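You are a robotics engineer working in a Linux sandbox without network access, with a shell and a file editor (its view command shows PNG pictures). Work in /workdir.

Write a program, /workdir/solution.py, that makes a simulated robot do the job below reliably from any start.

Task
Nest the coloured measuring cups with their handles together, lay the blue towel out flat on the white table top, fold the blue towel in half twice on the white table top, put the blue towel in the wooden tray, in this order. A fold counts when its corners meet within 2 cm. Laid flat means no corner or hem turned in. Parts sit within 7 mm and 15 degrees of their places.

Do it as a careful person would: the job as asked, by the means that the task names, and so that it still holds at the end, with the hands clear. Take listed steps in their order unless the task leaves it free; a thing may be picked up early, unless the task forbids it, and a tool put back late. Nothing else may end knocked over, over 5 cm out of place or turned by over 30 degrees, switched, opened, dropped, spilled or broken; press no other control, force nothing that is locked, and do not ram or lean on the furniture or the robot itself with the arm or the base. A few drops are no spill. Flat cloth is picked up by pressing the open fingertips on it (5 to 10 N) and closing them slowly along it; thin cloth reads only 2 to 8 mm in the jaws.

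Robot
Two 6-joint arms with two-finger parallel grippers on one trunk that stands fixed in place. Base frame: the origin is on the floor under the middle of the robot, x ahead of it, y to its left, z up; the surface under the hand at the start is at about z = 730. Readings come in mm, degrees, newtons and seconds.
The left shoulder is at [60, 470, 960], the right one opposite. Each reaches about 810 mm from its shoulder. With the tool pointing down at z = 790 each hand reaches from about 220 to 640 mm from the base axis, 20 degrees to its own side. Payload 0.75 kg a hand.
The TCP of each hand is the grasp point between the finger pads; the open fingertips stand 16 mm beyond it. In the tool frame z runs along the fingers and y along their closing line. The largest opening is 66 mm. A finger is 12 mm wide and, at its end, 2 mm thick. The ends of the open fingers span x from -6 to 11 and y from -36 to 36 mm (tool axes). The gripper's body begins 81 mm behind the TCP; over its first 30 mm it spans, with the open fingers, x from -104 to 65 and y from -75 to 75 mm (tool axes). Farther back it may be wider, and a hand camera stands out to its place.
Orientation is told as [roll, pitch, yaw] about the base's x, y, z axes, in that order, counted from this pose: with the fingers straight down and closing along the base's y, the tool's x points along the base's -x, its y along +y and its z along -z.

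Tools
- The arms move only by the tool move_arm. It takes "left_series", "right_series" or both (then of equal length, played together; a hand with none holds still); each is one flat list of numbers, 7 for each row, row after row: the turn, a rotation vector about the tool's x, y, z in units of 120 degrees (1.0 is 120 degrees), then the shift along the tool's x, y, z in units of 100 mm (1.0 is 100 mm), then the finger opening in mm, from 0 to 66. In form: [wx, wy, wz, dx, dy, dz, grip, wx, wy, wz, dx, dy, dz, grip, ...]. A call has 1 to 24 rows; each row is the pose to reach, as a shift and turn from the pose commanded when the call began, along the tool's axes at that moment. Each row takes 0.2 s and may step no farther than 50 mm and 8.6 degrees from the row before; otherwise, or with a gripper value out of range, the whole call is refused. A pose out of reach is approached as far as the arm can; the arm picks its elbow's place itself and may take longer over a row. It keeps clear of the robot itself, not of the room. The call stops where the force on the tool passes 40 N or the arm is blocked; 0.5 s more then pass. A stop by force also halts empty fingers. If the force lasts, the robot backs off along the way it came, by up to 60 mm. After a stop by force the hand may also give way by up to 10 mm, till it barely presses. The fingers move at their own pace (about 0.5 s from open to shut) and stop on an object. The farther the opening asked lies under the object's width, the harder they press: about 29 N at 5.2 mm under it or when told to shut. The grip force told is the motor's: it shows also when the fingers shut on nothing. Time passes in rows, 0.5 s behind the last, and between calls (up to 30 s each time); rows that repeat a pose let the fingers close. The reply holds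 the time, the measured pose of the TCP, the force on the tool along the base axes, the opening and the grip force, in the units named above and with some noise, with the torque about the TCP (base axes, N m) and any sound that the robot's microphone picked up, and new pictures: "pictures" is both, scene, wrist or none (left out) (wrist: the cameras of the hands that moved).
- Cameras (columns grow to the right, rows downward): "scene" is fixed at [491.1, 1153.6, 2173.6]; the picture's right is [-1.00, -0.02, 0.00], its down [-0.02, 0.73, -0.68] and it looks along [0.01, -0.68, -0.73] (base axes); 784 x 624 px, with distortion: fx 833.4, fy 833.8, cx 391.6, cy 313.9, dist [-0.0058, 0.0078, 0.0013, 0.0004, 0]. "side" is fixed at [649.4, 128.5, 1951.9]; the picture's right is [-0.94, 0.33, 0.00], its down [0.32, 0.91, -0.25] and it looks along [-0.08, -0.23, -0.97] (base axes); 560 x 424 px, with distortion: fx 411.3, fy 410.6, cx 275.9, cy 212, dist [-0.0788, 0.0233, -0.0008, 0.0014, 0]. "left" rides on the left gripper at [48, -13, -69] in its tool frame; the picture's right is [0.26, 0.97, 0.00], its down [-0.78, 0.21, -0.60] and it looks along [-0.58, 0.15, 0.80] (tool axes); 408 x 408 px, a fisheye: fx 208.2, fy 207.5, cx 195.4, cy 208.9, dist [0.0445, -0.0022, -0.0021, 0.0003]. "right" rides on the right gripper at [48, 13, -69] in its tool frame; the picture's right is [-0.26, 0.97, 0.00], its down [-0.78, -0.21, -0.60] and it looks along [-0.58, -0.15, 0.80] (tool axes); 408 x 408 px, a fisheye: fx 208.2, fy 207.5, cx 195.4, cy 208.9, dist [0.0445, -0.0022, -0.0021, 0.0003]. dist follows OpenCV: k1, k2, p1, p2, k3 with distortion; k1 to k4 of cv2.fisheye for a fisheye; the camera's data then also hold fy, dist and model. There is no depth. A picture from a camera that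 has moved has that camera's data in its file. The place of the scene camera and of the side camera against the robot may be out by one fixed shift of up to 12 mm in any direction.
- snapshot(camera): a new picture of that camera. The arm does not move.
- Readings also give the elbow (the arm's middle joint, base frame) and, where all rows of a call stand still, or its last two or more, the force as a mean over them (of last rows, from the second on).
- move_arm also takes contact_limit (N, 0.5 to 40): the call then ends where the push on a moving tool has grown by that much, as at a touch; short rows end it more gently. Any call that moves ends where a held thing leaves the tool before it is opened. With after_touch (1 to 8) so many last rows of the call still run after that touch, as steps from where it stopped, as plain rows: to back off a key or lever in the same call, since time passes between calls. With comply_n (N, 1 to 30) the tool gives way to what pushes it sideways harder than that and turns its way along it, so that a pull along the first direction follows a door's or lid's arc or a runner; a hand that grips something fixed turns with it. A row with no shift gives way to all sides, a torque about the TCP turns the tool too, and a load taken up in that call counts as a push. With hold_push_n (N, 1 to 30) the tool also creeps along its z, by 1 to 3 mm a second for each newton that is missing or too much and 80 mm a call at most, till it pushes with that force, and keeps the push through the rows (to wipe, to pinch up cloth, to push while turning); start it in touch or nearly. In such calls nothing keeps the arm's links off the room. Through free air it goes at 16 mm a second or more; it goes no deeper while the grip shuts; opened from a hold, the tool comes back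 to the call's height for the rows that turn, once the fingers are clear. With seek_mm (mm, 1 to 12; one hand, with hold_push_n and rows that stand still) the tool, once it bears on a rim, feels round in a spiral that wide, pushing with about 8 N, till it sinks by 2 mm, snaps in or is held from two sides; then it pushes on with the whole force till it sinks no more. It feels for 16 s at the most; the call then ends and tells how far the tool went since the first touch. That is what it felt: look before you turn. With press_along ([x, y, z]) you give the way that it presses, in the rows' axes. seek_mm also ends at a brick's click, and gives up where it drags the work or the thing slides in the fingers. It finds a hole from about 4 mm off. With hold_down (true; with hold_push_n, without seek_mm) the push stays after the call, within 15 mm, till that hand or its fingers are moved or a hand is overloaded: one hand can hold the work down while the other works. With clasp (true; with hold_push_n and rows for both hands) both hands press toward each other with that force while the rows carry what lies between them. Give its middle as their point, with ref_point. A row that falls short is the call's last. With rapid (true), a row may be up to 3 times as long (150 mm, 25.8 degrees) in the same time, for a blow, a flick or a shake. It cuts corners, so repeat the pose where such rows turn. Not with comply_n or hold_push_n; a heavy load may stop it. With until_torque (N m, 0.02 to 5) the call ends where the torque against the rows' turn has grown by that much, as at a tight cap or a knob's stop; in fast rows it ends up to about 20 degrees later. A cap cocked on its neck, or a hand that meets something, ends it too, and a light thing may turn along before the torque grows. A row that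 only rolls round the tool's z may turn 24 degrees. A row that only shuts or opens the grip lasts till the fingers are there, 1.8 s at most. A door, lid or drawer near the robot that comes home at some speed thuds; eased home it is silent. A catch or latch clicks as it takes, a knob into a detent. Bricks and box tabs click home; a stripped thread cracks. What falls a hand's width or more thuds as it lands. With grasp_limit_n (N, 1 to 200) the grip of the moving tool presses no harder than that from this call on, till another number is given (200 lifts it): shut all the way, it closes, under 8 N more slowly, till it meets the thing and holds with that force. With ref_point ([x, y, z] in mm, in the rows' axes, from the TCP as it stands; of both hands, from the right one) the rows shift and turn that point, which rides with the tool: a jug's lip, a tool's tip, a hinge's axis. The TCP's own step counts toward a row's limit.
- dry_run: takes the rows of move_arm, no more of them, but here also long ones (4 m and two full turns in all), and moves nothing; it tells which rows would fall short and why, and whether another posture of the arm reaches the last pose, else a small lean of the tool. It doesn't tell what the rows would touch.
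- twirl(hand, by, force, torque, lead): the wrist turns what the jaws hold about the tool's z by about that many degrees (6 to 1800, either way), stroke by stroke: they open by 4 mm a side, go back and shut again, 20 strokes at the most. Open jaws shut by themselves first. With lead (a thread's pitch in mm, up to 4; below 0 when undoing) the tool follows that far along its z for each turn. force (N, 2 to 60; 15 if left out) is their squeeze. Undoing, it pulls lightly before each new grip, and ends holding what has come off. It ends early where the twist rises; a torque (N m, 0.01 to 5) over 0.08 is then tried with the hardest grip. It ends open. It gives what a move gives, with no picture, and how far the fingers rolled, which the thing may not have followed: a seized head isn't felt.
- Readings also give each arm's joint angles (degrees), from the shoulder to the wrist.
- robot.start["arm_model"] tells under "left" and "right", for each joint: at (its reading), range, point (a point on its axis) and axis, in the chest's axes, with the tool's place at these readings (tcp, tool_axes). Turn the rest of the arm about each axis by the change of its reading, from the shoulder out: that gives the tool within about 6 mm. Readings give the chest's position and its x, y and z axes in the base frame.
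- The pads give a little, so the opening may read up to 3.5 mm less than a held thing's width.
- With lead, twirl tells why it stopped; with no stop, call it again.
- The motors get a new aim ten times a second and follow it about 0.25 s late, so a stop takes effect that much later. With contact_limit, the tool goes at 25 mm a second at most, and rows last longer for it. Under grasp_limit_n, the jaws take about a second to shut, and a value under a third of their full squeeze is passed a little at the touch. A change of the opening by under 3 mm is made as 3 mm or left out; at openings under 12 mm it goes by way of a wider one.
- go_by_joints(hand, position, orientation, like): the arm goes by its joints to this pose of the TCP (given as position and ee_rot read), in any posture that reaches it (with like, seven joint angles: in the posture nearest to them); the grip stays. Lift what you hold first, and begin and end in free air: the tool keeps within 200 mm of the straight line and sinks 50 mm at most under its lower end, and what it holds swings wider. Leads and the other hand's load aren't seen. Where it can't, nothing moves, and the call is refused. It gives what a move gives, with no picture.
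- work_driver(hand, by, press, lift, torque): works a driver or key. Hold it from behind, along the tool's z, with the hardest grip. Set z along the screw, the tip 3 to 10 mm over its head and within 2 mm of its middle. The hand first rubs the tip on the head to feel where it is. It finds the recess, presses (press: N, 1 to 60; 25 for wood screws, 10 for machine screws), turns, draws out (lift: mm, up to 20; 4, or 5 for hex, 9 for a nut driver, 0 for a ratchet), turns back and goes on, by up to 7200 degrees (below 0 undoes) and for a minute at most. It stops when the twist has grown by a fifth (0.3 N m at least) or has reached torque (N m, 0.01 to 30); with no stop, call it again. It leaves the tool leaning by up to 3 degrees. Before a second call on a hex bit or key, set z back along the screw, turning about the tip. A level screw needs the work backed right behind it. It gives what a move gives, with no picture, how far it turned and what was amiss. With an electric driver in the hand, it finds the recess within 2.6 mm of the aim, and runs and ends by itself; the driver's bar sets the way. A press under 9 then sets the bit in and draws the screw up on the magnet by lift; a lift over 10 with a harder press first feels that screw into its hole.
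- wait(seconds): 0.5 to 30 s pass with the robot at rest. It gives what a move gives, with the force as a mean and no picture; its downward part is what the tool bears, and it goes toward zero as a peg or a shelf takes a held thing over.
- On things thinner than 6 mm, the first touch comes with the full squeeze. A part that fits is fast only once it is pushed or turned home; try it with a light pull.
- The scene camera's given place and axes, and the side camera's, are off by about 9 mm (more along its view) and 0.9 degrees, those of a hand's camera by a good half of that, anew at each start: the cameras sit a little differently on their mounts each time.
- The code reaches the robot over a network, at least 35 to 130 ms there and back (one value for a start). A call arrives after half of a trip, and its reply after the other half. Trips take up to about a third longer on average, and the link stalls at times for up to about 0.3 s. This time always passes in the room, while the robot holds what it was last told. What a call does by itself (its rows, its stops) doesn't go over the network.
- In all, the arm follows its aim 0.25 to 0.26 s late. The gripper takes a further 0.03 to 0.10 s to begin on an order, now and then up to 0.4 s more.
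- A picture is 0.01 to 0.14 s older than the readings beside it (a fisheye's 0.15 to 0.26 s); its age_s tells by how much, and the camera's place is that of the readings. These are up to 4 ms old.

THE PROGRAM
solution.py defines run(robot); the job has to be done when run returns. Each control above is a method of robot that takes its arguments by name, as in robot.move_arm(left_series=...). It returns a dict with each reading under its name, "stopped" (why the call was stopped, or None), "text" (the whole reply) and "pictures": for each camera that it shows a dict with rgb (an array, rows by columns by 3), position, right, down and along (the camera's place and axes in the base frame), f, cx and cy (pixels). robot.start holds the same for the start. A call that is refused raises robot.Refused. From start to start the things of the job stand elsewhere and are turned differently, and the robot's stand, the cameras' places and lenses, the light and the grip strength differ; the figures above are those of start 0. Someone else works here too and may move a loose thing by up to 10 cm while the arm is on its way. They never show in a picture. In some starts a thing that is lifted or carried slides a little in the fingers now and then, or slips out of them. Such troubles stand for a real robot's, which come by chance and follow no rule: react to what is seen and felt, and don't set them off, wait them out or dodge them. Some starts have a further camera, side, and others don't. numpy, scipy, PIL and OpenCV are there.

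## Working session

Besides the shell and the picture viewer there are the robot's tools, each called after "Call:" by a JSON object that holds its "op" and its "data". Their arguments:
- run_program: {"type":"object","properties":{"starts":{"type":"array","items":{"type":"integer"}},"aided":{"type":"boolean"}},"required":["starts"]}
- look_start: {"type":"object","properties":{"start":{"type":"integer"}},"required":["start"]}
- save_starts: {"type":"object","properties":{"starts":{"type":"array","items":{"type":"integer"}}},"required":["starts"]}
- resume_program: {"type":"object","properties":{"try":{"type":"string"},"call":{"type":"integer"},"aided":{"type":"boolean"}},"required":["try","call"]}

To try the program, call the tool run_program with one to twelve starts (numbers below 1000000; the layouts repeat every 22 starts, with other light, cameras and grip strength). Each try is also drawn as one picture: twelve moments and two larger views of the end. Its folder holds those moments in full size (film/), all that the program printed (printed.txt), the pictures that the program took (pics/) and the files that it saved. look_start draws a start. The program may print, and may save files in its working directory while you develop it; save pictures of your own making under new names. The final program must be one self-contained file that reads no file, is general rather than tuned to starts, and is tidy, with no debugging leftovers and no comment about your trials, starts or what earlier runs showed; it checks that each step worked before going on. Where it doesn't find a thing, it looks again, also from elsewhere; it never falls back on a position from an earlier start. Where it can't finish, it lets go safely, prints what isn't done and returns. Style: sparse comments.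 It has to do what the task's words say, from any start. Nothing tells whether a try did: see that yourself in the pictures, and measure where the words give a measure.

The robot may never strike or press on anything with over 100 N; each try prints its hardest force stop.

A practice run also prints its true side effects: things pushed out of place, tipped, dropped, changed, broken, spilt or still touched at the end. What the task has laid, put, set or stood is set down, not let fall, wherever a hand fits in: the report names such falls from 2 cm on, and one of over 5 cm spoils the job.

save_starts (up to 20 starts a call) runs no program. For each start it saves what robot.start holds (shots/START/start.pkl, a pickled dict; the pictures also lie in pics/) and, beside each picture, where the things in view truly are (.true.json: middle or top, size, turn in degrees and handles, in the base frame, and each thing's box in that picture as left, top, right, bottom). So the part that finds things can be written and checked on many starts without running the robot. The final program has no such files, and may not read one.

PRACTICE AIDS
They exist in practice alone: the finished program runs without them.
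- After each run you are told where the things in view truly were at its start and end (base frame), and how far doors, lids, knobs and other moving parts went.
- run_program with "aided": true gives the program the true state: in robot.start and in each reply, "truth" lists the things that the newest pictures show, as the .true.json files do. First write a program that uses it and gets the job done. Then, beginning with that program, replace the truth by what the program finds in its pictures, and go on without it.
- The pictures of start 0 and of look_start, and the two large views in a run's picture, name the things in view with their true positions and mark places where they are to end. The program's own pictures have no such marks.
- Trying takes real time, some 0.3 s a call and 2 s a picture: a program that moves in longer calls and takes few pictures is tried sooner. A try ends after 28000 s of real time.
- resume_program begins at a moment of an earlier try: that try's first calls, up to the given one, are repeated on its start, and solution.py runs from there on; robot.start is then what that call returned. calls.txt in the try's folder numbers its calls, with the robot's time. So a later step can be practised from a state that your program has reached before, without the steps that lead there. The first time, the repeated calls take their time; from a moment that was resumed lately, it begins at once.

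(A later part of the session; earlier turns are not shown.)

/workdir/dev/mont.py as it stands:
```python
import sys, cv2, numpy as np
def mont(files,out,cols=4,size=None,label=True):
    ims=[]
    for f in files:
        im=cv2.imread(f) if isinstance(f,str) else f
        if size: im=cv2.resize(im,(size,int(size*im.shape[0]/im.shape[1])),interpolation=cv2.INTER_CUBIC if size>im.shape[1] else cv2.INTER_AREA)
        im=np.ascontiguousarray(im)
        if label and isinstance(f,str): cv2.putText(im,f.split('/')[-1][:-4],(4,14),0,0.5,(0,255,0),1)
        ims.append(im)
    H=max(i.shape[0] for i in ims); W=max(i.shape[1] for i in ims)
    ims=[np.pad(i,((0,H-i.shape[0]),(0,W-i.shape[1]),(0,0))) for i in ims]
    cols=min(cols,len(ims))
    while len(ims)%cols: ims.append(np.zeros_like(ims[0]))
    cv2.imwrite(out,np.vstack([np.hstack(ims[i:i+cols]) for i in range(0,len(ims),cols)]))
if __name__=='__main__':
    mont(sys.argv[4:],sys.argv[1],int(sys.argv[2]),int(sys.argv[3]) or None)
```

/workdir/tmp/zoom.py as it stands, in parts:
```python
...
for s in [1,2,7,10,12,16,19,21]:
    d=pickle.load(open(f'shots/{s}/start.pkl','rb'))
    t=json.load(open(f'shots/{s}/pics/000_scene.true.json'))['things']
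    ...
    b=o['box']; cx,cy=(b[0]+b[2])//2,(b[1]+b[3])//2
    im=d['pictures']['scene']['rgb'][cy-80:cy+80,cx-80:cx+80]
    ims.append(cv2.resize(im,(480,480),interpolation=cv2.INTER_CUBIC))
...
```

```bash
cd /workdir; cat > dev/cam0.py <<'E'
import numpy as np, cv2, math
from scipy.spatial.transform import Rotation as Rot
class View:
    def __init__(s,pic):
        s.rgb=np.asarray(pic['rgb']); s.c=np.array(pic['position'],float)
        s.R=Rot.from_matrix(np.array([pic['right'],pic['down'],pic['along']],float).T).as_matrix()
        s.f=np.array([pic['f'],pic.get('fy',pic['f'])]); s.pp=np.array([pic['cx'],pic['cy']]); s.k=np.array(pic.get('dist',[0]*5),float)
        s.fish=pic.get('model')=='fisheye'
    def image_of(s,X):
        k=s.k
        if s.fish:
            r=np.hypot(X[...,0],X[...,1])+1e-9; t=np.arctan2(r,X[...,2]); t2=t*t
            xy=X[...,:2]*(t*(1+t2*(k[0]+t2*(k[1]+t2*(k[2]+t2*k[3]))))/r)[...,None]
        else:
            z=np.maximum(X[...,2],1e-3); x=X[...,0]/z; y=X[...,1]/z; r2=np.minimum(x*x+y*y,1.5); g=1+r2*(k[0]+r2*(k[1]+r2*k[4]))
            xy=np.stack([x*g+2*k[2]*x*y+k[3]*(r2+2*x*x),y*g+k[2]*(r2+2*y*y)+2*k[3]*x*y],-1)
        return xy*s.f+s.pp
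    def project(s,P): return s.image_of((np.asarray(P,float)-s.c)@s.R)
    def rays(s,uv):
        uv=np.asarray(uv,float).reshape(-1,1,2); K=np.array([[s.f[0],0,s.pp[0]],[0,s.f[1],s.pp[1]],[0,0,1]])
        if s.fish:
            xy=(uv[:,0]-s.pp)/s.f; td=np.hypot(*xy.T)+1e-9; t=td.copy(); k=s.k
            for _ in range(8): t2=t*t; t=td/(1+t2*(k[0]+t2*(k[1]+t2*(k[2]+t2*k[3]))))
            d=np.c_[xy*(np.sin(t)/td)[:,None],np.cos(t)]
        else:
            xy=cv2.undistortPoints(uv,K,s.k)[:,0]; d=np.c_[xy,np.ones(len(xy))]; d/=np.linalg.norm(d,axis=1)[:,None]
        return d@s.R.T
    def on_plane(s,uv,z):
        d=s.rays(uv); return s.c+d*((z-s.c[2])/d[:,2])[:,None]
NAMES=['red','orange','yellow','green','teal','pink','purple']
def true_cups(truth):
    out={}
    D=[120,90,82,70,61,52,39]
    for o in truth:
        if 'measure' in o['name']:
            i=int(np.argmin([abs(o['size'][1]-d) for d in D])); a=math.radians(o['yaw'])
            out[i]=np.array([o['centre'][0]-25*math.cos(a),o['centre'][1]-25*math.sin(a),o['yaw']])
    return out
E
cat > tmp/col.py <<'E'
import sys; sys.path.insert(0,'dev')
from cam0 import *; import pickle, json
np.set_printoptions(precision=2,suppress=True,linewidth=200)
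# colour statistics inside the true boxes
pts={i:[] for i in range(10)}
for s in range(26):
  d=pickle.load(open(f'shots/{s}/start.pkl','rb'))
  for cam in ('scene','side','left','right'):
    if cam not in d['pictures']: print('no',cam,s); continue
    v=View(d['pictures'][cam]); T=json.load(open(f'shots/{s}/pics/000_{cam}.true.json'))['things']
    g=np.stack(np.meshgrid(np.arange(280,750,10),np.arange(-400,240,10),[730]),-1).reshape(-1,3)
    uv=v.project(g).round().astype(int); H,W=v.rgb.shape[:2]; ok=(uv>=0).all(1)&(uv[:,0]<W)&(uv[:,1]<H)
    px=v.rgb[uv[ok,1],uv[ok,0]].astype(float); mx=px.max(1); sat=1-px.min(1)/(mx+1)
    sel=(sat<0.45)&(mx>0.6*np.percentile(mx,70))&(mx<250)
    w=np.median(px[sel],0)
    if cam in('scene','left'): print(s,cam,w, (px.max(1)>=250).mean().round(2),end=' | ' if cam=='scene' else '\n')
    im=cv2.GaussianBlur(v.rgb.astype(np.float32),(0,0),0.8)/w.astype(np.float32)*0.6
    hsv=cv2.cvtColor(im,cv2.COLOR_RGB2HSV)
    D=[120,90,82,70,61,52,39]
    for o in T:
        if 'box' not in o: continue
        i=int(np.argmin([abs(o['size'][1]-d) for d in D])) if 'measure' in o['name'] else 7 if 'towel' in o['name'] else 8
        b=o['box']; cx,cy=(b[0]+b[2])/2,(b[1]+b[3])/2; a,c=(b[2]-b[0])*.25,(b[3]-b[1])*.25
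        q=hsv[max(0,int(cy-c)):int(cy+c),max(0,int(cx-a)):int(cx+a)].reshape(-1,3); q=q[q[:,2]>0.1]
        if len(q): pts[i].append(q[np.random.randint(len(q),size=150)])
im=np.zeros((620,1480,3),np.uint8)+255
cols=[(0,0,255),(0,128,255),(0,200,200),(0,160,0),(160,160,0),(200,120,255),(160,0,120),(255,80,0),(40,70,110)]
for i in range(9):
    for h,s,v in np.vstack(pts[i]):
        cv2.circle(im,(int(((h+10)%360)*4),int(600-s*590)),1,cols[i],-1)
for h in range(0,360,20): cv2.putText(im,str(h),((h+10)*4,615),0,0.4,(0,0,0))
for s in range(0,10): cv2.putText(im,str(s/10),(1445,int(600-s*59)),0,0.4,(0,0,0))
cv2.imwrite('tmp/m.png',im)
E
python3 tmp/col.py
```

```text
0 scene [175. 166. 153.] 0.0 | 0 left [185. 181. 167.] 0.0
1 scene [155. 144. 130.] 0.0 | 1 left [172. 167. 155.] 0.0
2 scene [153. 121.  96.] 0.09 | 2 left [162. 155. 140.] 0.11
3 scene [178. 161. 143.] 0.0 | 3 left [197. 181. 162.] 0.0
4 scene [174. 164. 148.] 0.0 | 4 left [38. 31. 25.] 0.0
5 scene [147. 132. 116.] 0.0 | 5 left [156. 141. 131.] 0.0
6 scene [127. 120. 108.] 0.0 | 6 left [156. 150. 136.] 0.0
7 scene [167. 161. 151.] 0.0 | 7 left [183. 165. 149.] 0.0
8 scene [144. 143. 136.] 0.01 | 8 left [174. 168. 160.] 0.13
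9 scene [168. 156. 140.] 0.0 | 9 left [213. 186. 165.] 0.02
10 scene [178. 169. 153.] 0.0 | 10 left [154. 145. 132.] 0.0
11 scene [168. 153. 138.] 0.0 | Traceback (most recent call last):
  File "/workdir/tmp/col.py", line 14, in <module>
    sel=(sat<0.45)&(mx>0.6*np.percentile(mx,70))&(mx<250)
                           ~~~~~~~~~~~~~^^^^^^^
    return _quantile_unchecked(
        a, q, axis, out, overwrite_input, method, keepdims, weights)
    return _ureduce(a,
                    func=_quantile_ureduce_func,
    ...<5 lines>...
                    overwrite_input=overwrite_input,
                    method=method)
    r = func(a, **kwargs)
    result = _quantile(arr,
                       quantiles=q,
    ...<2 lines>...
                       out=out,
                       weights=wgt)
    slices_having_nans = np.isnan(arr[-1, ...])
                                  ~~~^^^^^^^^^
IndexError: index -1 is out of bounds for axis 0 with size 0
```

View /workdir/tmp/m.png

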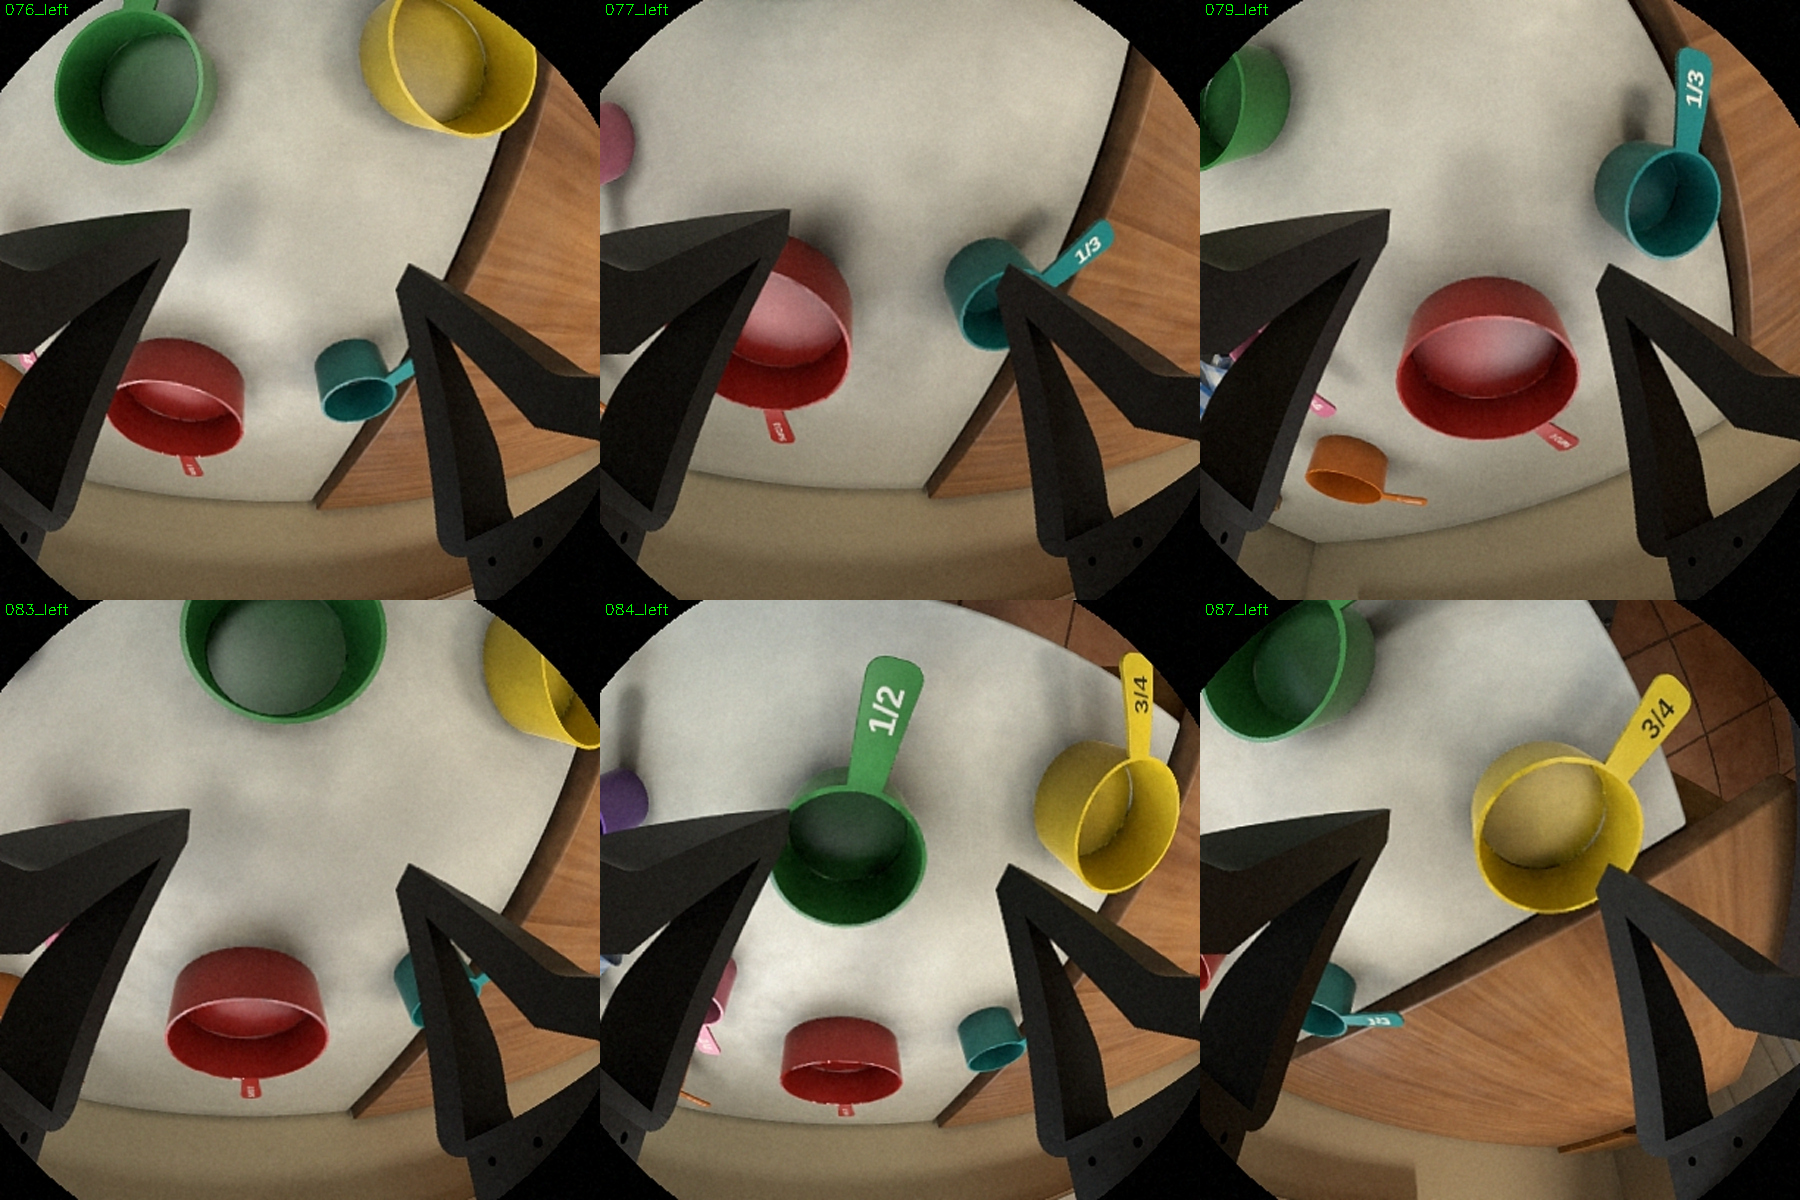

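```bash
cd /workdir; sed -i 's/^    px=v.rgb/    if ok.sum()<1500: continue\n    px=v.rgb/' tmp/col.py; python3 tmp/col.py | tail -5
```

```text
20 scene [156. 143. 124.] 0.0 | 21 scene [180. 165. 146.] 0.0 | 21 left [190. 177. 158.] 0.0
22 scene [167. 161. 138.] 0.0 | 22 left [203. 194. 173.] 0.0
23 scene [177. 158. 137.] 0.0 | 23 left [197. 187. 171.] 0.0
24 scene [173. 161. 142.] 0.01 | 24 left [205. 186. 164.] 0.02
25 scene [172. 156. 142.] 0.0 | 
```

View /workdir/tmp/m.png

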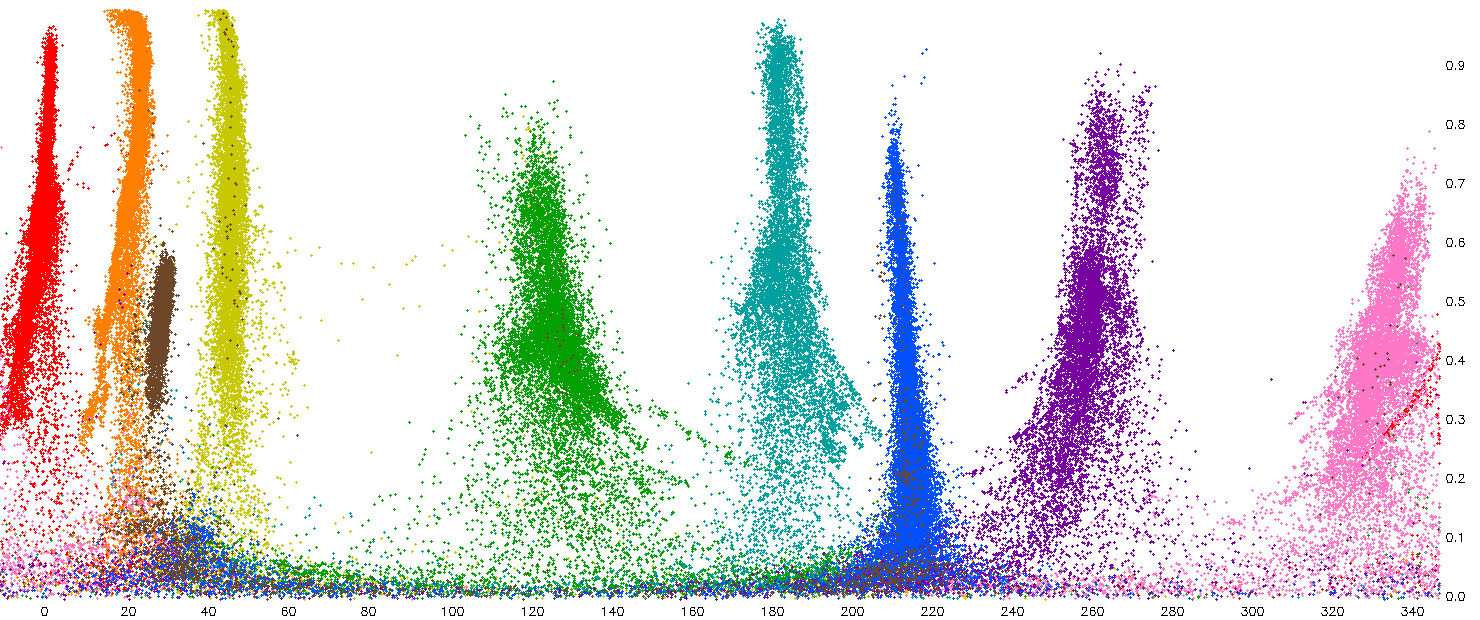

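```bash
cd /workdir; cat > dev/cup0.py <<'E'
from cam0 import *
from scipy.ndimage import map_coordinates
TABLE=730.
RAD=np.array([60,45,41,35,30.5,26,19.5]); HGT=np.array([47,46,45,45,44,43,42.])
GEO=dict(w0=7.,w1=10.,L=50.,th=2.,dz=0.,rise=0.,fil=1.,taper=0.,cr=6.)
HUES=[(-12,9,.4),(10,31,.62),(35,60,.4),(95,160,.25),(165,201,.3),(235,290,.28),(305,347,.22)]
HUES=[HUES[i] for i in (0,1,2,3,4,6,5)]
def pose(p=(0,0,0),R=np.eye(3)):
    T=np.eye(4); T[:3,:3]=R; T[:3,3]=p; return T
def rz(a): return Rot.from_euler('z',a,degrees=True).as_matrix()
def small(x): return pose(x[:3],Rot.from_rotvec(x[3:6],degrees=True).as_matrix())
def app(T,P): return P@T[:3,:3].T+T[:3,3]
def prep(v):
    g=np.stack(np.meshgrid(np.arange(280,750,8),np.arange(-400,240,8),[730]),-1).reshape(-1,3)
    uv=v.project(g).round().astype(int); H,W=v.rgb.shape[:2]; ok=(uv>=0).all(1)&(uv[:,0]<W)&(uv[:,1]<H)
    px=v.rgb[uv[ok,1],uv[ok,0]].astype(float); mx=px.max(1); sat=1-px.min(1)/(mx+1)
    sel=(sat<0.45)&(mx>0.6*np.percentile(mx,70))&(mx<250)
    w=np.median(px[sel],0)
    v.img=cv2.GaussianBlur(v.rgb.astype(np.float32),(0,0),0.6)/w.astype(np.float32)
    h,s,val=cv2.split(cv2.cvtColor(v.img,cv2.COLOR_RGB2HSV))
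    v.dark=(val<0.36)&(s*val<0.09)
    v.masks=[((((h-a)%360)<b-a)&(s>m)&~v.dark).astype(np.float32) for a,b,m in HUES]
def outline(i,eye,G=GEO,n=60):
    R,H=RAD[i],HGT[i]; Rb=R-G['taper']; rho=math.hypot(*eye[:2]); phi=math.atan2(eye[1],eye[0])
    a=(np.arange(n)+.5)*2*np.pi/n; rad=np.c_[np.cos(a),np.sin(a),0*a]; tan=np.c_[-np.sin(a),np.cos(a),0*a]; up=np.array([0,0,1.])
    Re=R+(eye[2]-H)*(R-Rb)/H
    front=rho*np.cos(a-phi)>Re
    P=[np.where(front[:,None],rad*(Rb-.3*G['fil'])+up*.3*G['fil'],rad*R+up*H)]; T=[tan]; O=[rad+np.where(front[:,None],-up,up)*.7]; kind=[np.where(front,1,0)]
    if rho>Re+3:
        for sg in(-1,1):
            b=phi+sg*math.acos(Re/rho); r=np.array([math.cos(b),math.sin(b),0]); z=np.linspace(5,H-5,7)[:,None]
            P.append(r*(Rb+(R-Rb)*z/H)+up*z); T.append(np.tile(up,(7,1))); O.append(np.tile(r,(7,1))); kind.append([2]*7)
    x=np.linspace(4,G['L']-9,8); w=G['w0']+(G['w1']-G['w0'])*x/G['L']
    hp=np.vstack([np.c_[x,w],np.c_[x,-w],np.c_[[G['L']]*3,[-3,0,3]]]); ho=np.array([[0,1,0]]*8+[[0,-1,0]]*8+[[1,0,0]]*3,float)
    hp=np.c_[hp[:,0]+R,hp[:,1],H+G['dz']+G['rise']*(hp[:,0]/G['L']-1)]
    hp[:,2]-=G['th']*(((eye-hp)*ho).sum(1)>0)
    P.append(hp); T.append(np.cross(up,ho)); O.append(ho); kind.append([3]*19)
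    return np.vstack(P),np.vstack(T),np.vstack(O),np.concatenate(kind)
def samp(im,uv):
    return cv2.remap(im,uv[...,0].astype(np.float32),uv[...,1].astype(np.float32),cv2.INTER_LINEAR,borderMode=cv2.BORDER_CONSTANT)
def edges(v,i,C,reach,G=GEO):
    """C: cup pose in the camera's frame"""
    eye=-C[:3,:3].T@C[:3,3]; P,T,O,kind=outline(i,eye,G)
    u=v.image_of(app(C,P)); t=v.image_of(app(C,P+T*.5))-u; o=v.image_of(app(C,P+O*.5))-u
    n=np.c_[t[:,1],-t[:,0]]; n/=np.linalg.norm(n,axis=1)[:,None]+1e-9; n*=np.sign((n*o).sum(1))[:,None]
    s=np.arange(-reach-3,reach+3.01,.5); uv=u[:,None]+n[:,None]*s[None,:,None]
    m=samp(v.masks[i],uv); k=np.r_[np.ones(6),0,-np.ones(6)]/6
    step=np.stack([m[:,j:j+13]@k for j in range(len(s)-12)],1); sc=step-0.3*np.abs(s[6:-6])/reach
    j=sc.argmax(1); r=np.arange(len(u)); d=s[6:-6][j]; ok=step[r,j]>.55
    s=np.arange(-3,3.01,.25)
    for _ in range(2):
        uv=u[:,None]+n[:,None]*(d[:,None]+s)[...,None]; c=samp(v.img,uv)
        ch=c-c.mean(2,keepdims=True)*0.75
        a,b=ch[:,:3].mean(1),ch[:,-3:].mean(1); f=np.clip(((ch-b[:,None])*(a-b)[:,None]).sum(2)/(((a-b)**2).sum(1)[:,None]+1e-9),0,1)
        d=d+(f.mean(1)-.5)*6.25
    dk=samp((~v.dark).astype(np.float32),uv[:,-4:]).min(1)<.5
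    ok&=~dk
    return np.flatnonzero(ok),(u+n*d[:,None])[ok],n[ok],P[ok],kind[ok],eye
def fit_camera(v,cups,T,reaches=(14,8,4,2.5,2.5),G=GEO):
    """T: camera pose in base"""
    for reach in reaches:
        E=[]
        for i,Cw in cups.items():
            idx,e,n,P,kind,eye=edges(v,i,np.linalg.inv(T)@Cw,reach,G)
            if len(idx)>8: E.append((i,idx,e,n,app(Cw,P),kind,eye))
        if not E: return None
        e,n,P=[np.vstack([x[k] for x in E]) for k in(2,3,4)]
        for it in range(3):
            f=lambda x:((v.image_of(app(np.linalg.inv(T@small(x)),P))-e)*n).sum(1)
            r=f(np.zeros(6)); Jm=np.stack([(f(np.eye(6)[k]*.01)-r)/.01 for k in range(6)],1)
            w=1/(1+(r/max(.4,reach/5))**2)
            A=Jm.T@(Jm*w[:,None])+np.eye(6)*1e-2
            T=T@small(-np.linalg.solve(A,Jm.T@(w*r)))
    return T,E,r,np.sqrt(np.diag(np.linalg.inv(A)))
def coarse(v,cups):
    T=pose(v.c,v.R); best=(-1,None)
    PT=[]
    for i,Cw in cups.items():
        P,Tn,O,kind=outline(i,app(np.linalg.inv(Cw),v.c)); 
        PT.append((i,app(Cw,P-O*3),app(Cw,P+O*3)))
    for a in np.arange(-9,9.1,1):
        for b in np.arange(-9,9.1,1):
            Ti=np.linalg.inv(T@small(np.array([0,0,0,a,b,0]))); sc=0
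            for i,A,B in PT:
                u=v.image_of(app(Ti,np.stack([A,B]))); m=samp(v.masks[i],u); sc+=(m[0]*(1-m[1])).sum()
            if sc>best[0]: best=(sc,T@small(np.array([0,0,0,a,b,0])))
    return best[1]
E
cat > tmp/cal1.py <<'E'
import sys; sys.path.insert(0,'dev')
from cup0 import *; import pickle
from mont import mont
np.set_printoptions(precision=2,suppress=True,linewidth=200)
out=[];ims=[]
for s in (1,7,0):
  L=pickle.load(open(f'runs/004_start{s}/log.pkl','rb'))
  tc=true_cups(L[0]['r']['truth'])
  for e in L:
    if not e['tag'].startswith('dir'): continue
    r=e['r']; h=e['hand']; v=View(r['pictures'][h]); prep(v)
    tc.update(true_cups(r['truth']))
    cups={i:pose([c[0],c[1],730],rz(c[2])) for i,c in tc.items()}
    res=fit_camera(v,cups,coarse(v,cups))
    if res is None: continue
    T,E,rr,sd=res
    print(s,h[0],e['tag'].ljust(5),e['qc'].round(0),len(rr),np.median(np.abs(rr)).round(2),'dp',T[:3,3]-v.c,'dr',Rot.from_matrix(T[:3,:3]@v.R.T).as_rotvec(degrees=True),sd.max().round(2))
    out.append(dict(s=s,h=h,e=e,T=T,E=E,cups=cups,v=v,sd=sd,res=np.median(np.abs(rr)),st=L[0]['r']))
    if e['tag']=='dir1' and s==1:
        im=cv2.resize(v.rgb[...,::-1],None,fx=2,fy=2,interpolation=cv2.INTER_CUBIC)
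        for x in E:
            for p in v.image_of(app(np.linalg.inv(T),x[4])): cv2.circle(im,tuple((p*2+.5).round().astype(int)),1,(255,0,0),-1)
        ims.append(im)
pickle.dump(out,open('tmp/cal.pkl','wb'))
mont([ims[i] for i in (0,2,5,13)],'tmp/m.png',2)
E
time python3 tmp/cal1.py
```

```text
1 l dir1  [ 39.   8. 116.  -0.  56.  -0.] 447 0.6 dp [  5.63  -3.2  -11.14] dr [-1.1   3.2   7.84] 0.42
1 l dir-1 [ 39.   8. 116.  -0.  56.  -0.] 451 0.57 dp [  4.03  -3.73 -11.89] dr [-0.71  2.99  8.11] 0.37
1 l dir1  [40. 24. 92. -0. 64. 60.] 127 0.7 dp [ 8.24  6.13 -5.26] dr [-3.54  2.45  3.32] 1.13
1 l dir-1 [40. 24. 92. -0. 64. 60.] 117 0.45 dp [ 4.77  3.82 -6.55] dr [-2.59  1.53  2.37] 0.82
1 l dir1  [ 40.  44.  56.  -0.  80. -60.] 301 0.42 dp [ -1.47  -0.42 -12.33] dr [-1.22  2.59  6.53] 0.47
1 l dir-1 [ 40.  44.  56.  -0.  80. -60.] 294 0.4 dp [ -2.94  -0.37 -12.94] dr [-0.84  2.56  6.71] 0.37
1 l dir1  [33. 40. 67. -0. 54. -0.] 174 0.36 dp [10.97 -1.78 -8.87] dr [-3.31  3.7   6.48] 0.59
1 l dir-1 [33. 40. 67. -0. 54. -0.] 69 0.19 dp [  2.36  -1.79 -11.36] dr [-1.28  1.13  1.01] 1.78
1 l dir1  [ 32.  46.  60.  -0.  39. -80.] 97 0.25 dp [  4.89  -0.45 -13.55] dr [-4.29  3.46  6.73] 1.12
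1 l dir-1 [ 32.  46.  60.  -0.  39. -80.] 83 0.38 dp [23.27  1.01 -8.34] dr [-2.79  4.58  2.84] 2.45
1 l dir1  [ 51.  35.  73.  -0.  62. 100.] 400 0.49 dp [ 13.91   9.97 -10.35] dr [-2.58  4.42  6.92] 0.35
1 l dir-1 [ 51.  35.  73.  -0.  62. 100.] 337 0.57 dp [ 11.63  10.8  -11.24] dr [-2.22  4.29  6.9 ] 0.46
1 l dir1  [60. 35. 73. -0. 62. 30.] 291 0.59 dp [11.78 -2.01 -6.02] dr [-0.64  5.18  7.05] 0.67
1 l dir-1 [60. 35. 73. -0. 62. 30.] 291 0.49 dp [10.55 -0.6  -7.56] dr [-0.76  4.77  7.2 ] 0.46
1 l dir1  [39. 31. 61. -0. 89. -0.] 473 0.38 dp [ 7.88 -0.94 -9.12] dr [-1.34  3.69  6.  ] 0.71
1 l dir-1 [39. 31. 61. -0. 89. -0.] 473 0.43 dp [  6.49  -0.36 -10.44] dr [-1.16  3.54  6.18] 0.63
1 l dir1  [ 42.  50.  55.  -0.  41. 140.] 212 0.35 dp [ 15.48  13.54 -13.2 ] dr [-4.93  4.49  5.67] 0.51
1 l dir-1 [ 42.  50.  55.  -0.  41. 140.] 70 0.53 dp [23.52  7.31 -8.99] dr [-0.96  4.27 -2.94] 1.88
1 l dir1  [  37.   25.   91.   -0.   65. -140.] 271 0.44 dp [ -2.98   9.04 -16.55] dr [-2.13  2.81  7.08] 0.72
1 l dir-1 [  37.   25.   91.   -0.   65. -140.] 246 0.43 dp [ -5.4   10.49 -16.41] dr [-2.06  2.53  7.4 ] 0.66
1 l dir1  [40. 38. 71.  0. 92. -0.] 384 0.5 dp [  1.87   1.49 -11.42] dr [0.06 2.28 6.66] 0.42
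1 l dir-1 [40. 38. 71.  0. 92. -0.] 368 0.46 dp [  1.17   1.99 -11.84] dr [0.33 2.09 6.77] 0.37
1 r dir1  [ 43.  27.  85.   0.  68. -30.] 324 0.53 dp [-5.56  7.61 -7.33] dr [ 1.7  -2.53 -0.21] 0.9
1 r dir-1 [ 43.  27.  85.   0.  68. -30.] 310 0.45 dp [-7.23  7.3  -5.93] dr [ 1.46 -2.48 -0.42] 1.07
1 r dir1  [39. 42. 58.  0. 80. 30.] 158 0.3 dp [1.52 4.45 0.06] dr [ 0.83 -1.44  0.18] 1.54
1 r dir-1 [39. 42. 58.  0. 80. 30.] 141 0.26 dp [ 1.6   2.5  -0.39] dr [ 1.01 -1.31  0.44] 1.72
1 r dir1  [55. 36. 71.  0. 73. -0.] 303 0.5 dp [-2.47  6.28 -1.31] dr [ 1.64 -1.68  0.21] 0.9
1 r dir-1 [55. 36. 71.  0. 73. -0.] 334 0.53 dp [-2.91  5.61 -3.85] dr [ 1.56 -1.53  0.26] 0.42
1 r dir1  [37. 43. 62. -0. 50. -0.] 180 0.43 dp [-0.7   4.29 -0.69] dr [ 1.38 -2.37  0.23] 0.89
1 r dir-1 [37. 43. 62. -0. 50. -0.] 134 0.37 dp [-0.63  5.63  0.57] dr [ 0.69 -2.03  0.14] 0.86
1 r dir1  [51. 41. 67. -0. 42. 70.] 289 0.32 dp [-3.25  5.79  1.52] dr [ 1.76 -2.12  0.18] 0.66
1 r dir-1 [51. 41. 67. -0. 42. 70.] 284 0.36 dp [-3.18  4.91  0.98] dr [ 1.77 -1.85  0.19] 0.48
1 r dir1  [47. 30. 62.  0. 88. -0.] 407 0.47 dp [-1.92  6.83 -1.61] dr [ 1.38 -1.82 -0.04] 0.98
1 r dir-1 [47. 30. 62.  0. 88. -0.] 378 0.48 dp [-1.1   6.34 -1.94] dr [ 1.28 -1.66  0.05] 0.92
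1 r dir1  [  34.   48.   55.   -0.   48. -100.] 452 0.47 dp [-4.64  5.17  3.65] dr [ 0.7  -2.49 -0.07] 0.52
1 r dir-1 [  34.   48.   55.   -0.   48. -100.] 449 0.47 dp [-4.29  4.91  2.72] dr [ 0.74 -2.44 -0.03] 0.45
1 r dir1  [ 52.  38.  68.   0.  74. 120.] 181 0.29 dp [-3.41  1.75 -0.07] dr [ 2.47 -1.88  0.19] 1.06
1 r dir-1 [ 52.  38.  68.   0.  74. 120.] 142 0.3 dp [-3.12  0.8  -1.17] dr [ 2.67 -1.74  0.19] 0.91
7 l dir1  [ 39.   8. 116.  -0.  56.  -0.] 377 0.42 dp [ 6.05 -1.85 -5.07] dr [-0.68 -0.64  0.74] 0.43
7 l dir-1 [ 39.   8. 116.  -0.  56.  -0.] 344 0.42 dp [ 5.75 -1.64 -4.94] dr [-0.71 -0.22  0.87] 0.46
7 l dir1  [40. 24. 92. -0. 64. 60.] 342 0.39 dp [ 3.31  5.94 -4.63] dr [-1.27  0.01  0.7 ] 0.45
7 l dir-1 [40. 24. 92. -0. 64. 60.] 319 0.43 dp [ 3.03  5.97 -4.68] dr [-1.22  0.02  0.79] 0.38
7 l dir1  [ 40.  44.  56.  -0.  80. -60.] 292 0.31 dp [  1.82 -10.09  -4.13] dr [-0.72 -1.26  0.44] 0.45
7 l dir-1 [ 40.  44.  56.  -0.  80. -60.] 272 0.34 dp [ 1.55 -9.33 -5.46] dr [-0.73 -1.16  0.52] 0.4
7 l dir1  [33. 40. 67. -0. 54. -0.] 158 0.44 dp [12.18 -1.02  0.51] dr [-0.62  0.42  0.43] 0.9
7 l dir-1 [33. 40. 67. -0. 54. -0.] 123 0.49 dp [12.08  0.5   0.2 ] dr [-0.93  0.75  0.6 ] 1.67
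7 l dir1  [ 32.  46.  60.  -0.  39. -80.] 114 0.45 dp [ 6.85 -8.95  2.27] dr [-1.05  0.23  0.79] 1.61
7 l dir-1 [ 32.  46.  60.  -0.  39. -80.] 108 0.33 dp [ 3.29 -8.16 -1.91] dr [-1.63 -1.27  0.61] 1.64
7 l dir1  [ 51.  35.  73.  -0.  62. 100.] 405 0.41 dp [ 0.18  6.58 -4.99] dr [-1.44  0.36  0.44] 0.35
7 l dir-1 [ 51.  35.  73.  -0.  62. 100.] 403 0.47 dp [-0.66  6.51 -5.11] dr [-1.35  0.24  0.49] 0.26
7 l dir1  [60. 35. 73. -0. 62. 30.] 309 0.48 dp [ 6.82 -1.75 -4.13] dr [-0.96  0.12  0.6 ] 0.53
7 l dir-1 [60. 35. 73. -0. 62. 30.] 324 0.5 dp [ 6.86 -0.75 -4.27] dr [-0.86  0.39  0.61] 0.36
7 l dir1  [39. 31. 61. -0. 89. -0.] 459 0.33 dp [ 7.51 -1.09 -4.87] dr [-0.98 -0.36  0.34] 0.6
7 l dir-1 [39. 31. 61. -0. 89. -0.] 460 0.39 dp [ 5.59 -2.48 -4.99] dr [-0.6  -0.61  0.39] 0.76
7 l dir1  [ 42.  50.  55.  -0.  41. 140.] 255 0.35 dp [-2.69  3.83 -6.05] dr [-1.92 -0.15  0.18] 0.48
7 l dir-1 [ 42.  50.  55.  -0.  41. 140.] 179 0.39 dp [-3.56  3.31 -6.65] dr [-1.62 -0.15  0.35] 0.51
7 l dir1  [  37.   25.   91.   -0.   65. -140.] 276 0.36 dp [-7.33 -7.84 -4.73] dr [-1.32 -0.86  0.55] 0.75
7 l dir-1 [  37.   25.   91.   -0.   65. -140.] 262 0.3 dp [-8.48 -7.6  -5.08] dr [-1.23 -0.84  0.56] 0.59
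7 l dir1  [40. 38. 71. -0. 92. -0.] 437 0.41 dp [ 5.51  0.07 -8.13] dr [-0.88 -0.35  0.44] 0.28
7 l dir-1 [40. 38. 71. -0. 92. -0.] 404 0.4 dp [ 4.27  0.49 -8.95] dr [-0.8  -0.33  0.48] 0.25
7 r dir1  [ 43.  27.  85.   0.  68. -30.] 422 0.43 dp [ 5.34 10.28 -3.49] dr [-0.53 -2.98  2.88] 0.77
7 r dir-1 [ 43.  27.  85.   0.  68. -30.] 395 0.39 dp [ 6.58  9.62 -1.7 ] dr [-0.84 -2.57  3.15] 0.73
7 r dir1  [39. 42. 58.  0. 80. 30.] 139 0.3 dp [-0.5   5.13 -6.16] dr [-2.24 -4.03  2.07] 1.55
7 r dir-1 [39. 42. 58.  0. 80. 30.] 101 0.24 dp [ 0.58  2.52 -8.22] dr [-1.96 -3.56  2.16] 1.49
7 r dir1  [55. 36. 71.  0. 73. -0.] 407 0.48 dp [ 6.4   8.33 -4.54] dr [-0.05 -2.91  2.69] 0.43
7 r dir-1 [55. 36. 71.  0. 73. -0.] 375 0.51 dp [ 6.45  8.1  -4.24] dr [-0.19 -2.57  2.88] 0.42
7 r dir1  [37. 43. 62.  0. 50. -0.] 84 0.22 dp [ 8.6  12.88  6.53] dr [-3.21 -2.22  2.14] 2.88
7 r dir-1 [37. 43. 62.  0. 50. -0.] 90 0.31 dp [3.11 9.1  1.12] dr [-2.23 -3.74  2.1 ] 1.07
7 r dir1  [51. 41. 67.  0. 42. 70.] 166 0.42 dp [ 1.56 -1.4  -1.64] dr [-1.04 -2.69  2.59] 0.98
7 r dir-1 [51. 41. 67.  0. 42. 70.] 150 0.23 dp [ 0.13 -2.14 -4.97] dr [-0.92 -3.06  2.81] 0.5
7 r dir1  [47. 30. 62.  0. 88. -0.] 359 0.44 dp [ 7.16  7.31 -4.25] dr [-0.69 -2.93  2.08] 1.04
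7 r dir-1 [47. 30. 62.  0. 88. -0.] 337 0.51 dp [ 8.16  7.92 -5.  ] dr [-0.84 -2.83  2.45] 0.95
7 r dir1  [  34.   48.   55.    0.   48. -100.] 471 0.38 dp [-5.87 18.94  1.77] dr [-1.08 -3.31  2.51] 0.39
7 r dir-1 [  34.   48.   55.    0.   48. -100.] 452 0.4 dp [-6.89 19.34  0.55] dr [-0.69 -2.94  2.46] 0.28
7 r dir1  [ 52.  38.  68.   0.  74. 120.] 102 0.29 dp [ -3.27 -14.1   -5.66] dr [ 2.48 -0.7   2.21] 3.54
7 r dir-1 [ 52.  38.  68.   0.  74. 120.] 62 0.18 dp [ 5.89 20.51 -1.43] dr [-10.55   3.52   4.11] 2.35
0 l dir1  [ 39.   8. 116.   0.  56.  -0.] 424 0.39 dp [11.39 -3.06 -3.92] dr [ 3.46  0.17 -5.51] 0.42
0 l dir-1 [ 39.   8. 116.   0.  56.  -0.] 420 0.42 dp [11.27 -2.73 -3.45] dr [ 3.26  0.47 -5.64] 0.4
0 l dir1  [40. 24. 92.  0. 64. 60.] 287 0.45 dp [ 9.51  3.45 -5.83] dr [ 3.25  0.52 -5.07] 0.61
0 l dir-1 [40. 24. 92.  0. 64. 60.] 262 0.33 dp [ 9.02  4.6  -5.86] dr [ 2.76  0.6  -5.15] 0.57
0 l dir1  [ 40.  44.  56.   0.  80. -60.] 356 0.43 dp [ 1.7  -9.13 -2.3 ] dr [ 3.35 -0.7  -4.43] 0.44
0 l dir-1 [ 40.  44.  56.   0.  80. -60.] 327 0.42 dp [ 1.51 -8.54 -3.39] dr [ 3.12 -0.42 -4.55] 0.42
0 l dir1  [33. 40. 67.  0. 54. -0.] 177 0.49 dp [ 4.85 -8.19  0.08] dr [ 5.36 -0.89 -3.76] 0.91
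0 l dir-1 [33. 40. 67.  0. 54. -0.] 202 0.46 dp [ 7.16 -6.46 -4.53] dr [ 4.47 -0.69 -4.55] 0.59
0 l dir1  [ 32.  46.  60.   0.  39. -80.] 193 0.35 dp [  0.5  -14.34  -1.75] dr [ 5.11 -1.16 -3.72] 0.69
0 l dir-1 [ 32.  46.  60.   0.  39. -80.] 208 0.3 dp [  1.62 -13.42  -2.76] dr [ 4.8  -0.95 -4.18] 0.47
0 l dir1  [ 51.  35.  73.   0.  62. 100.] 362 0.4 dp [ 6.37  5.14 -7.85] dr [ 3.38 -0.3  -4.73] 0.41
0 l dir-1 [ 51.  35.  73.   0.  62. 100.] 293 0.4 dp [ 5.92  6.11 -5.94] dr [ 2.82 -0.29 -4.88] 0.4
0 l dir1  [60. 35. 73.  0. 62. 30.] 347 0.37 dp [11.11 -2.38 -2.27] dr [ 3.29 -1.16 -4.78] 0.36
0 l dir-1 [60. 35. 73.  0. 62. 30.] 363 0.51 dp [10.08 -2.79 -3.6 ] dr [ 3.35 -1.   -4.94] 0.33
0 l dir1  [39. 31. 61.  0. 89. -0.] 494 0.43 dp [10.27 -5.23 -2.69] dr [ 3.92 -0.08 -4.01] 0.74
0 l dir-1 [39. 31. 61.  0. 89. -0.] 470 0.5 dp [ 9.31 -5.14 -3.83] dr [ 3.55  0.27 -4.13] 0.7
0 l dir1  [ 42.  50.  55.   0.  41. 140.] 293 0.4 dp [ -1.03  -1.58 -11.32] dr [ 4.19 -1.5  -4.3 ] 0.56
0 l dir-1 [ 42.  50.  55.   0.  41. 140.] 270 0.29 dp [ -0.89  -1.1  -12.31] dr [ 4.09 -1.3  -4.5 ] 0.39
0 l dir1  [  37.   25.   91.    0.   65. -140.] 256 0.26 dp [-1.36 -4.52 -5.09] dr [ 2.81  0.56 -5.35] 0.83
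0 l dir-1 [  37.   25.   91.    0.   65. -140.] 199 0.26 dp [-1.62 -4.46 -5.36] dr [ 2.64  0.78 -5.49] 0.87
0 l dir1  [40. 38. 71.  0. 92. -0.] 375 0.46 dp [ 9.63 -3.32 -4.46] dr [ 2.78  0.97 -4.73] 0.49
0 l dir-1 [40. 38. 71.  0. 92. -0.] 366 0.51 dp [ 8.99 -3.56 -5.08] dr [ 2.76  1.07 -4.82] 0.41
0 r dir1  [ 43.  27.  85.   0.  68. -30.] 387 0.49 dp [ 0.75 -8.99  0.43] dr [-2.74 -1.74 -0.64] 0.83
0 r dir-1 [ 43.  27.  85.   0.  68. -30.] 402 0.55 dp [-0.64 -9.06  0.01] dr [-3.17 -1.75 -0.5 ] 0.76
0 r dir1  [39. 42. 58.  0. 80. 30.] 206 0.41 dp [-7.76  1.36 -1.79] dr [-4.   -1.84 -1.  ] 1.2
0 r dir-1 [39. 42. 58.  0. 80. 30.] 202 0.49 dp [-10.22  -0.93  -4.45] dr [-3.47 -2.3  -1.01] 1.11
0 r dir1  [55. 36. 71.  0. 73. -0.] 380 0.72 dp [-1.77 -7.86  2.38] dr [-2.75 -2.1  -0.74] 0.69
0 r dir-1 [55. 36. 71.  0. 73. -0.] 403 0.68 dp [-3.31 -7.66  1.26] dr [-3.12 -2.52 -0.55] 0.52
0 r dir1  [37. 43. 62.  0. 50. -0.] 241 0.31 dp [-2.71 -5.42 -2.43] dr [-2.65 -0.51 -0.24] 0.72
0 r dir-1 [37. 43. 62.  0. 50. -0.] 191 0.33 dp [-4.82 -4.96 -4.26] dr [-2.66 -0.63 -0.15] 0.59
0 r dir1  [51. 41. 67. -0. 42. 70.] 317 0.89 dp [-10.58   5.35  -7.65] dr [-2.31 -1.45 -0.46] 0.51
0 r dir-1 [51. 41. 67. -0. 42. 70.] 324 0.64 dp [-11.     4.38  -8.89] dr [-2.33 -1.45 -0.53] 0.39
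0 r dir1  [47. 30. 61.  0. 88. -0.] 446 0.54 dp [-4.87 -1.26  4.64] dr [-3.92 -2.43 -1.68] 1.05
0 r dir-1 [47. 30. 61.  0. 88. -0.] 421 0.57 dp [-3.22 -3.    2.96] dr [-3.81 -2.28 -1.06] 0.89
0 r dir1  [  34.   48.   55.   -0.   48. -100.] 428 0.53 dp [ 4.71 -0.76  4.58] dr [-2.46 -0.9  -0.67] 0.47
0 r dir-1 [  34.   48.   55.   -0.   48. -100.] 396 0.53 dp [ 5.08 -1.38  3.75] dr [-2.64 -0.85 -0.59] 0.44
0 r dir1  [ 52.  38.  68.   0.  74. 120.] 188 0.44 dp [-2.85  4.94 -3.24] dr [-1.44 -2.26 -0.74] 1.19
0 r dir-1 [ 52.  38.  68.   0.  74. 120.] 153 0.37 dp [-2.56 -1.14 -4.27] dr [ 0.53 -2.03 -1.57] 1.05
real	0m19.814s
user	0m17.257s
sys	0m2.494s
```

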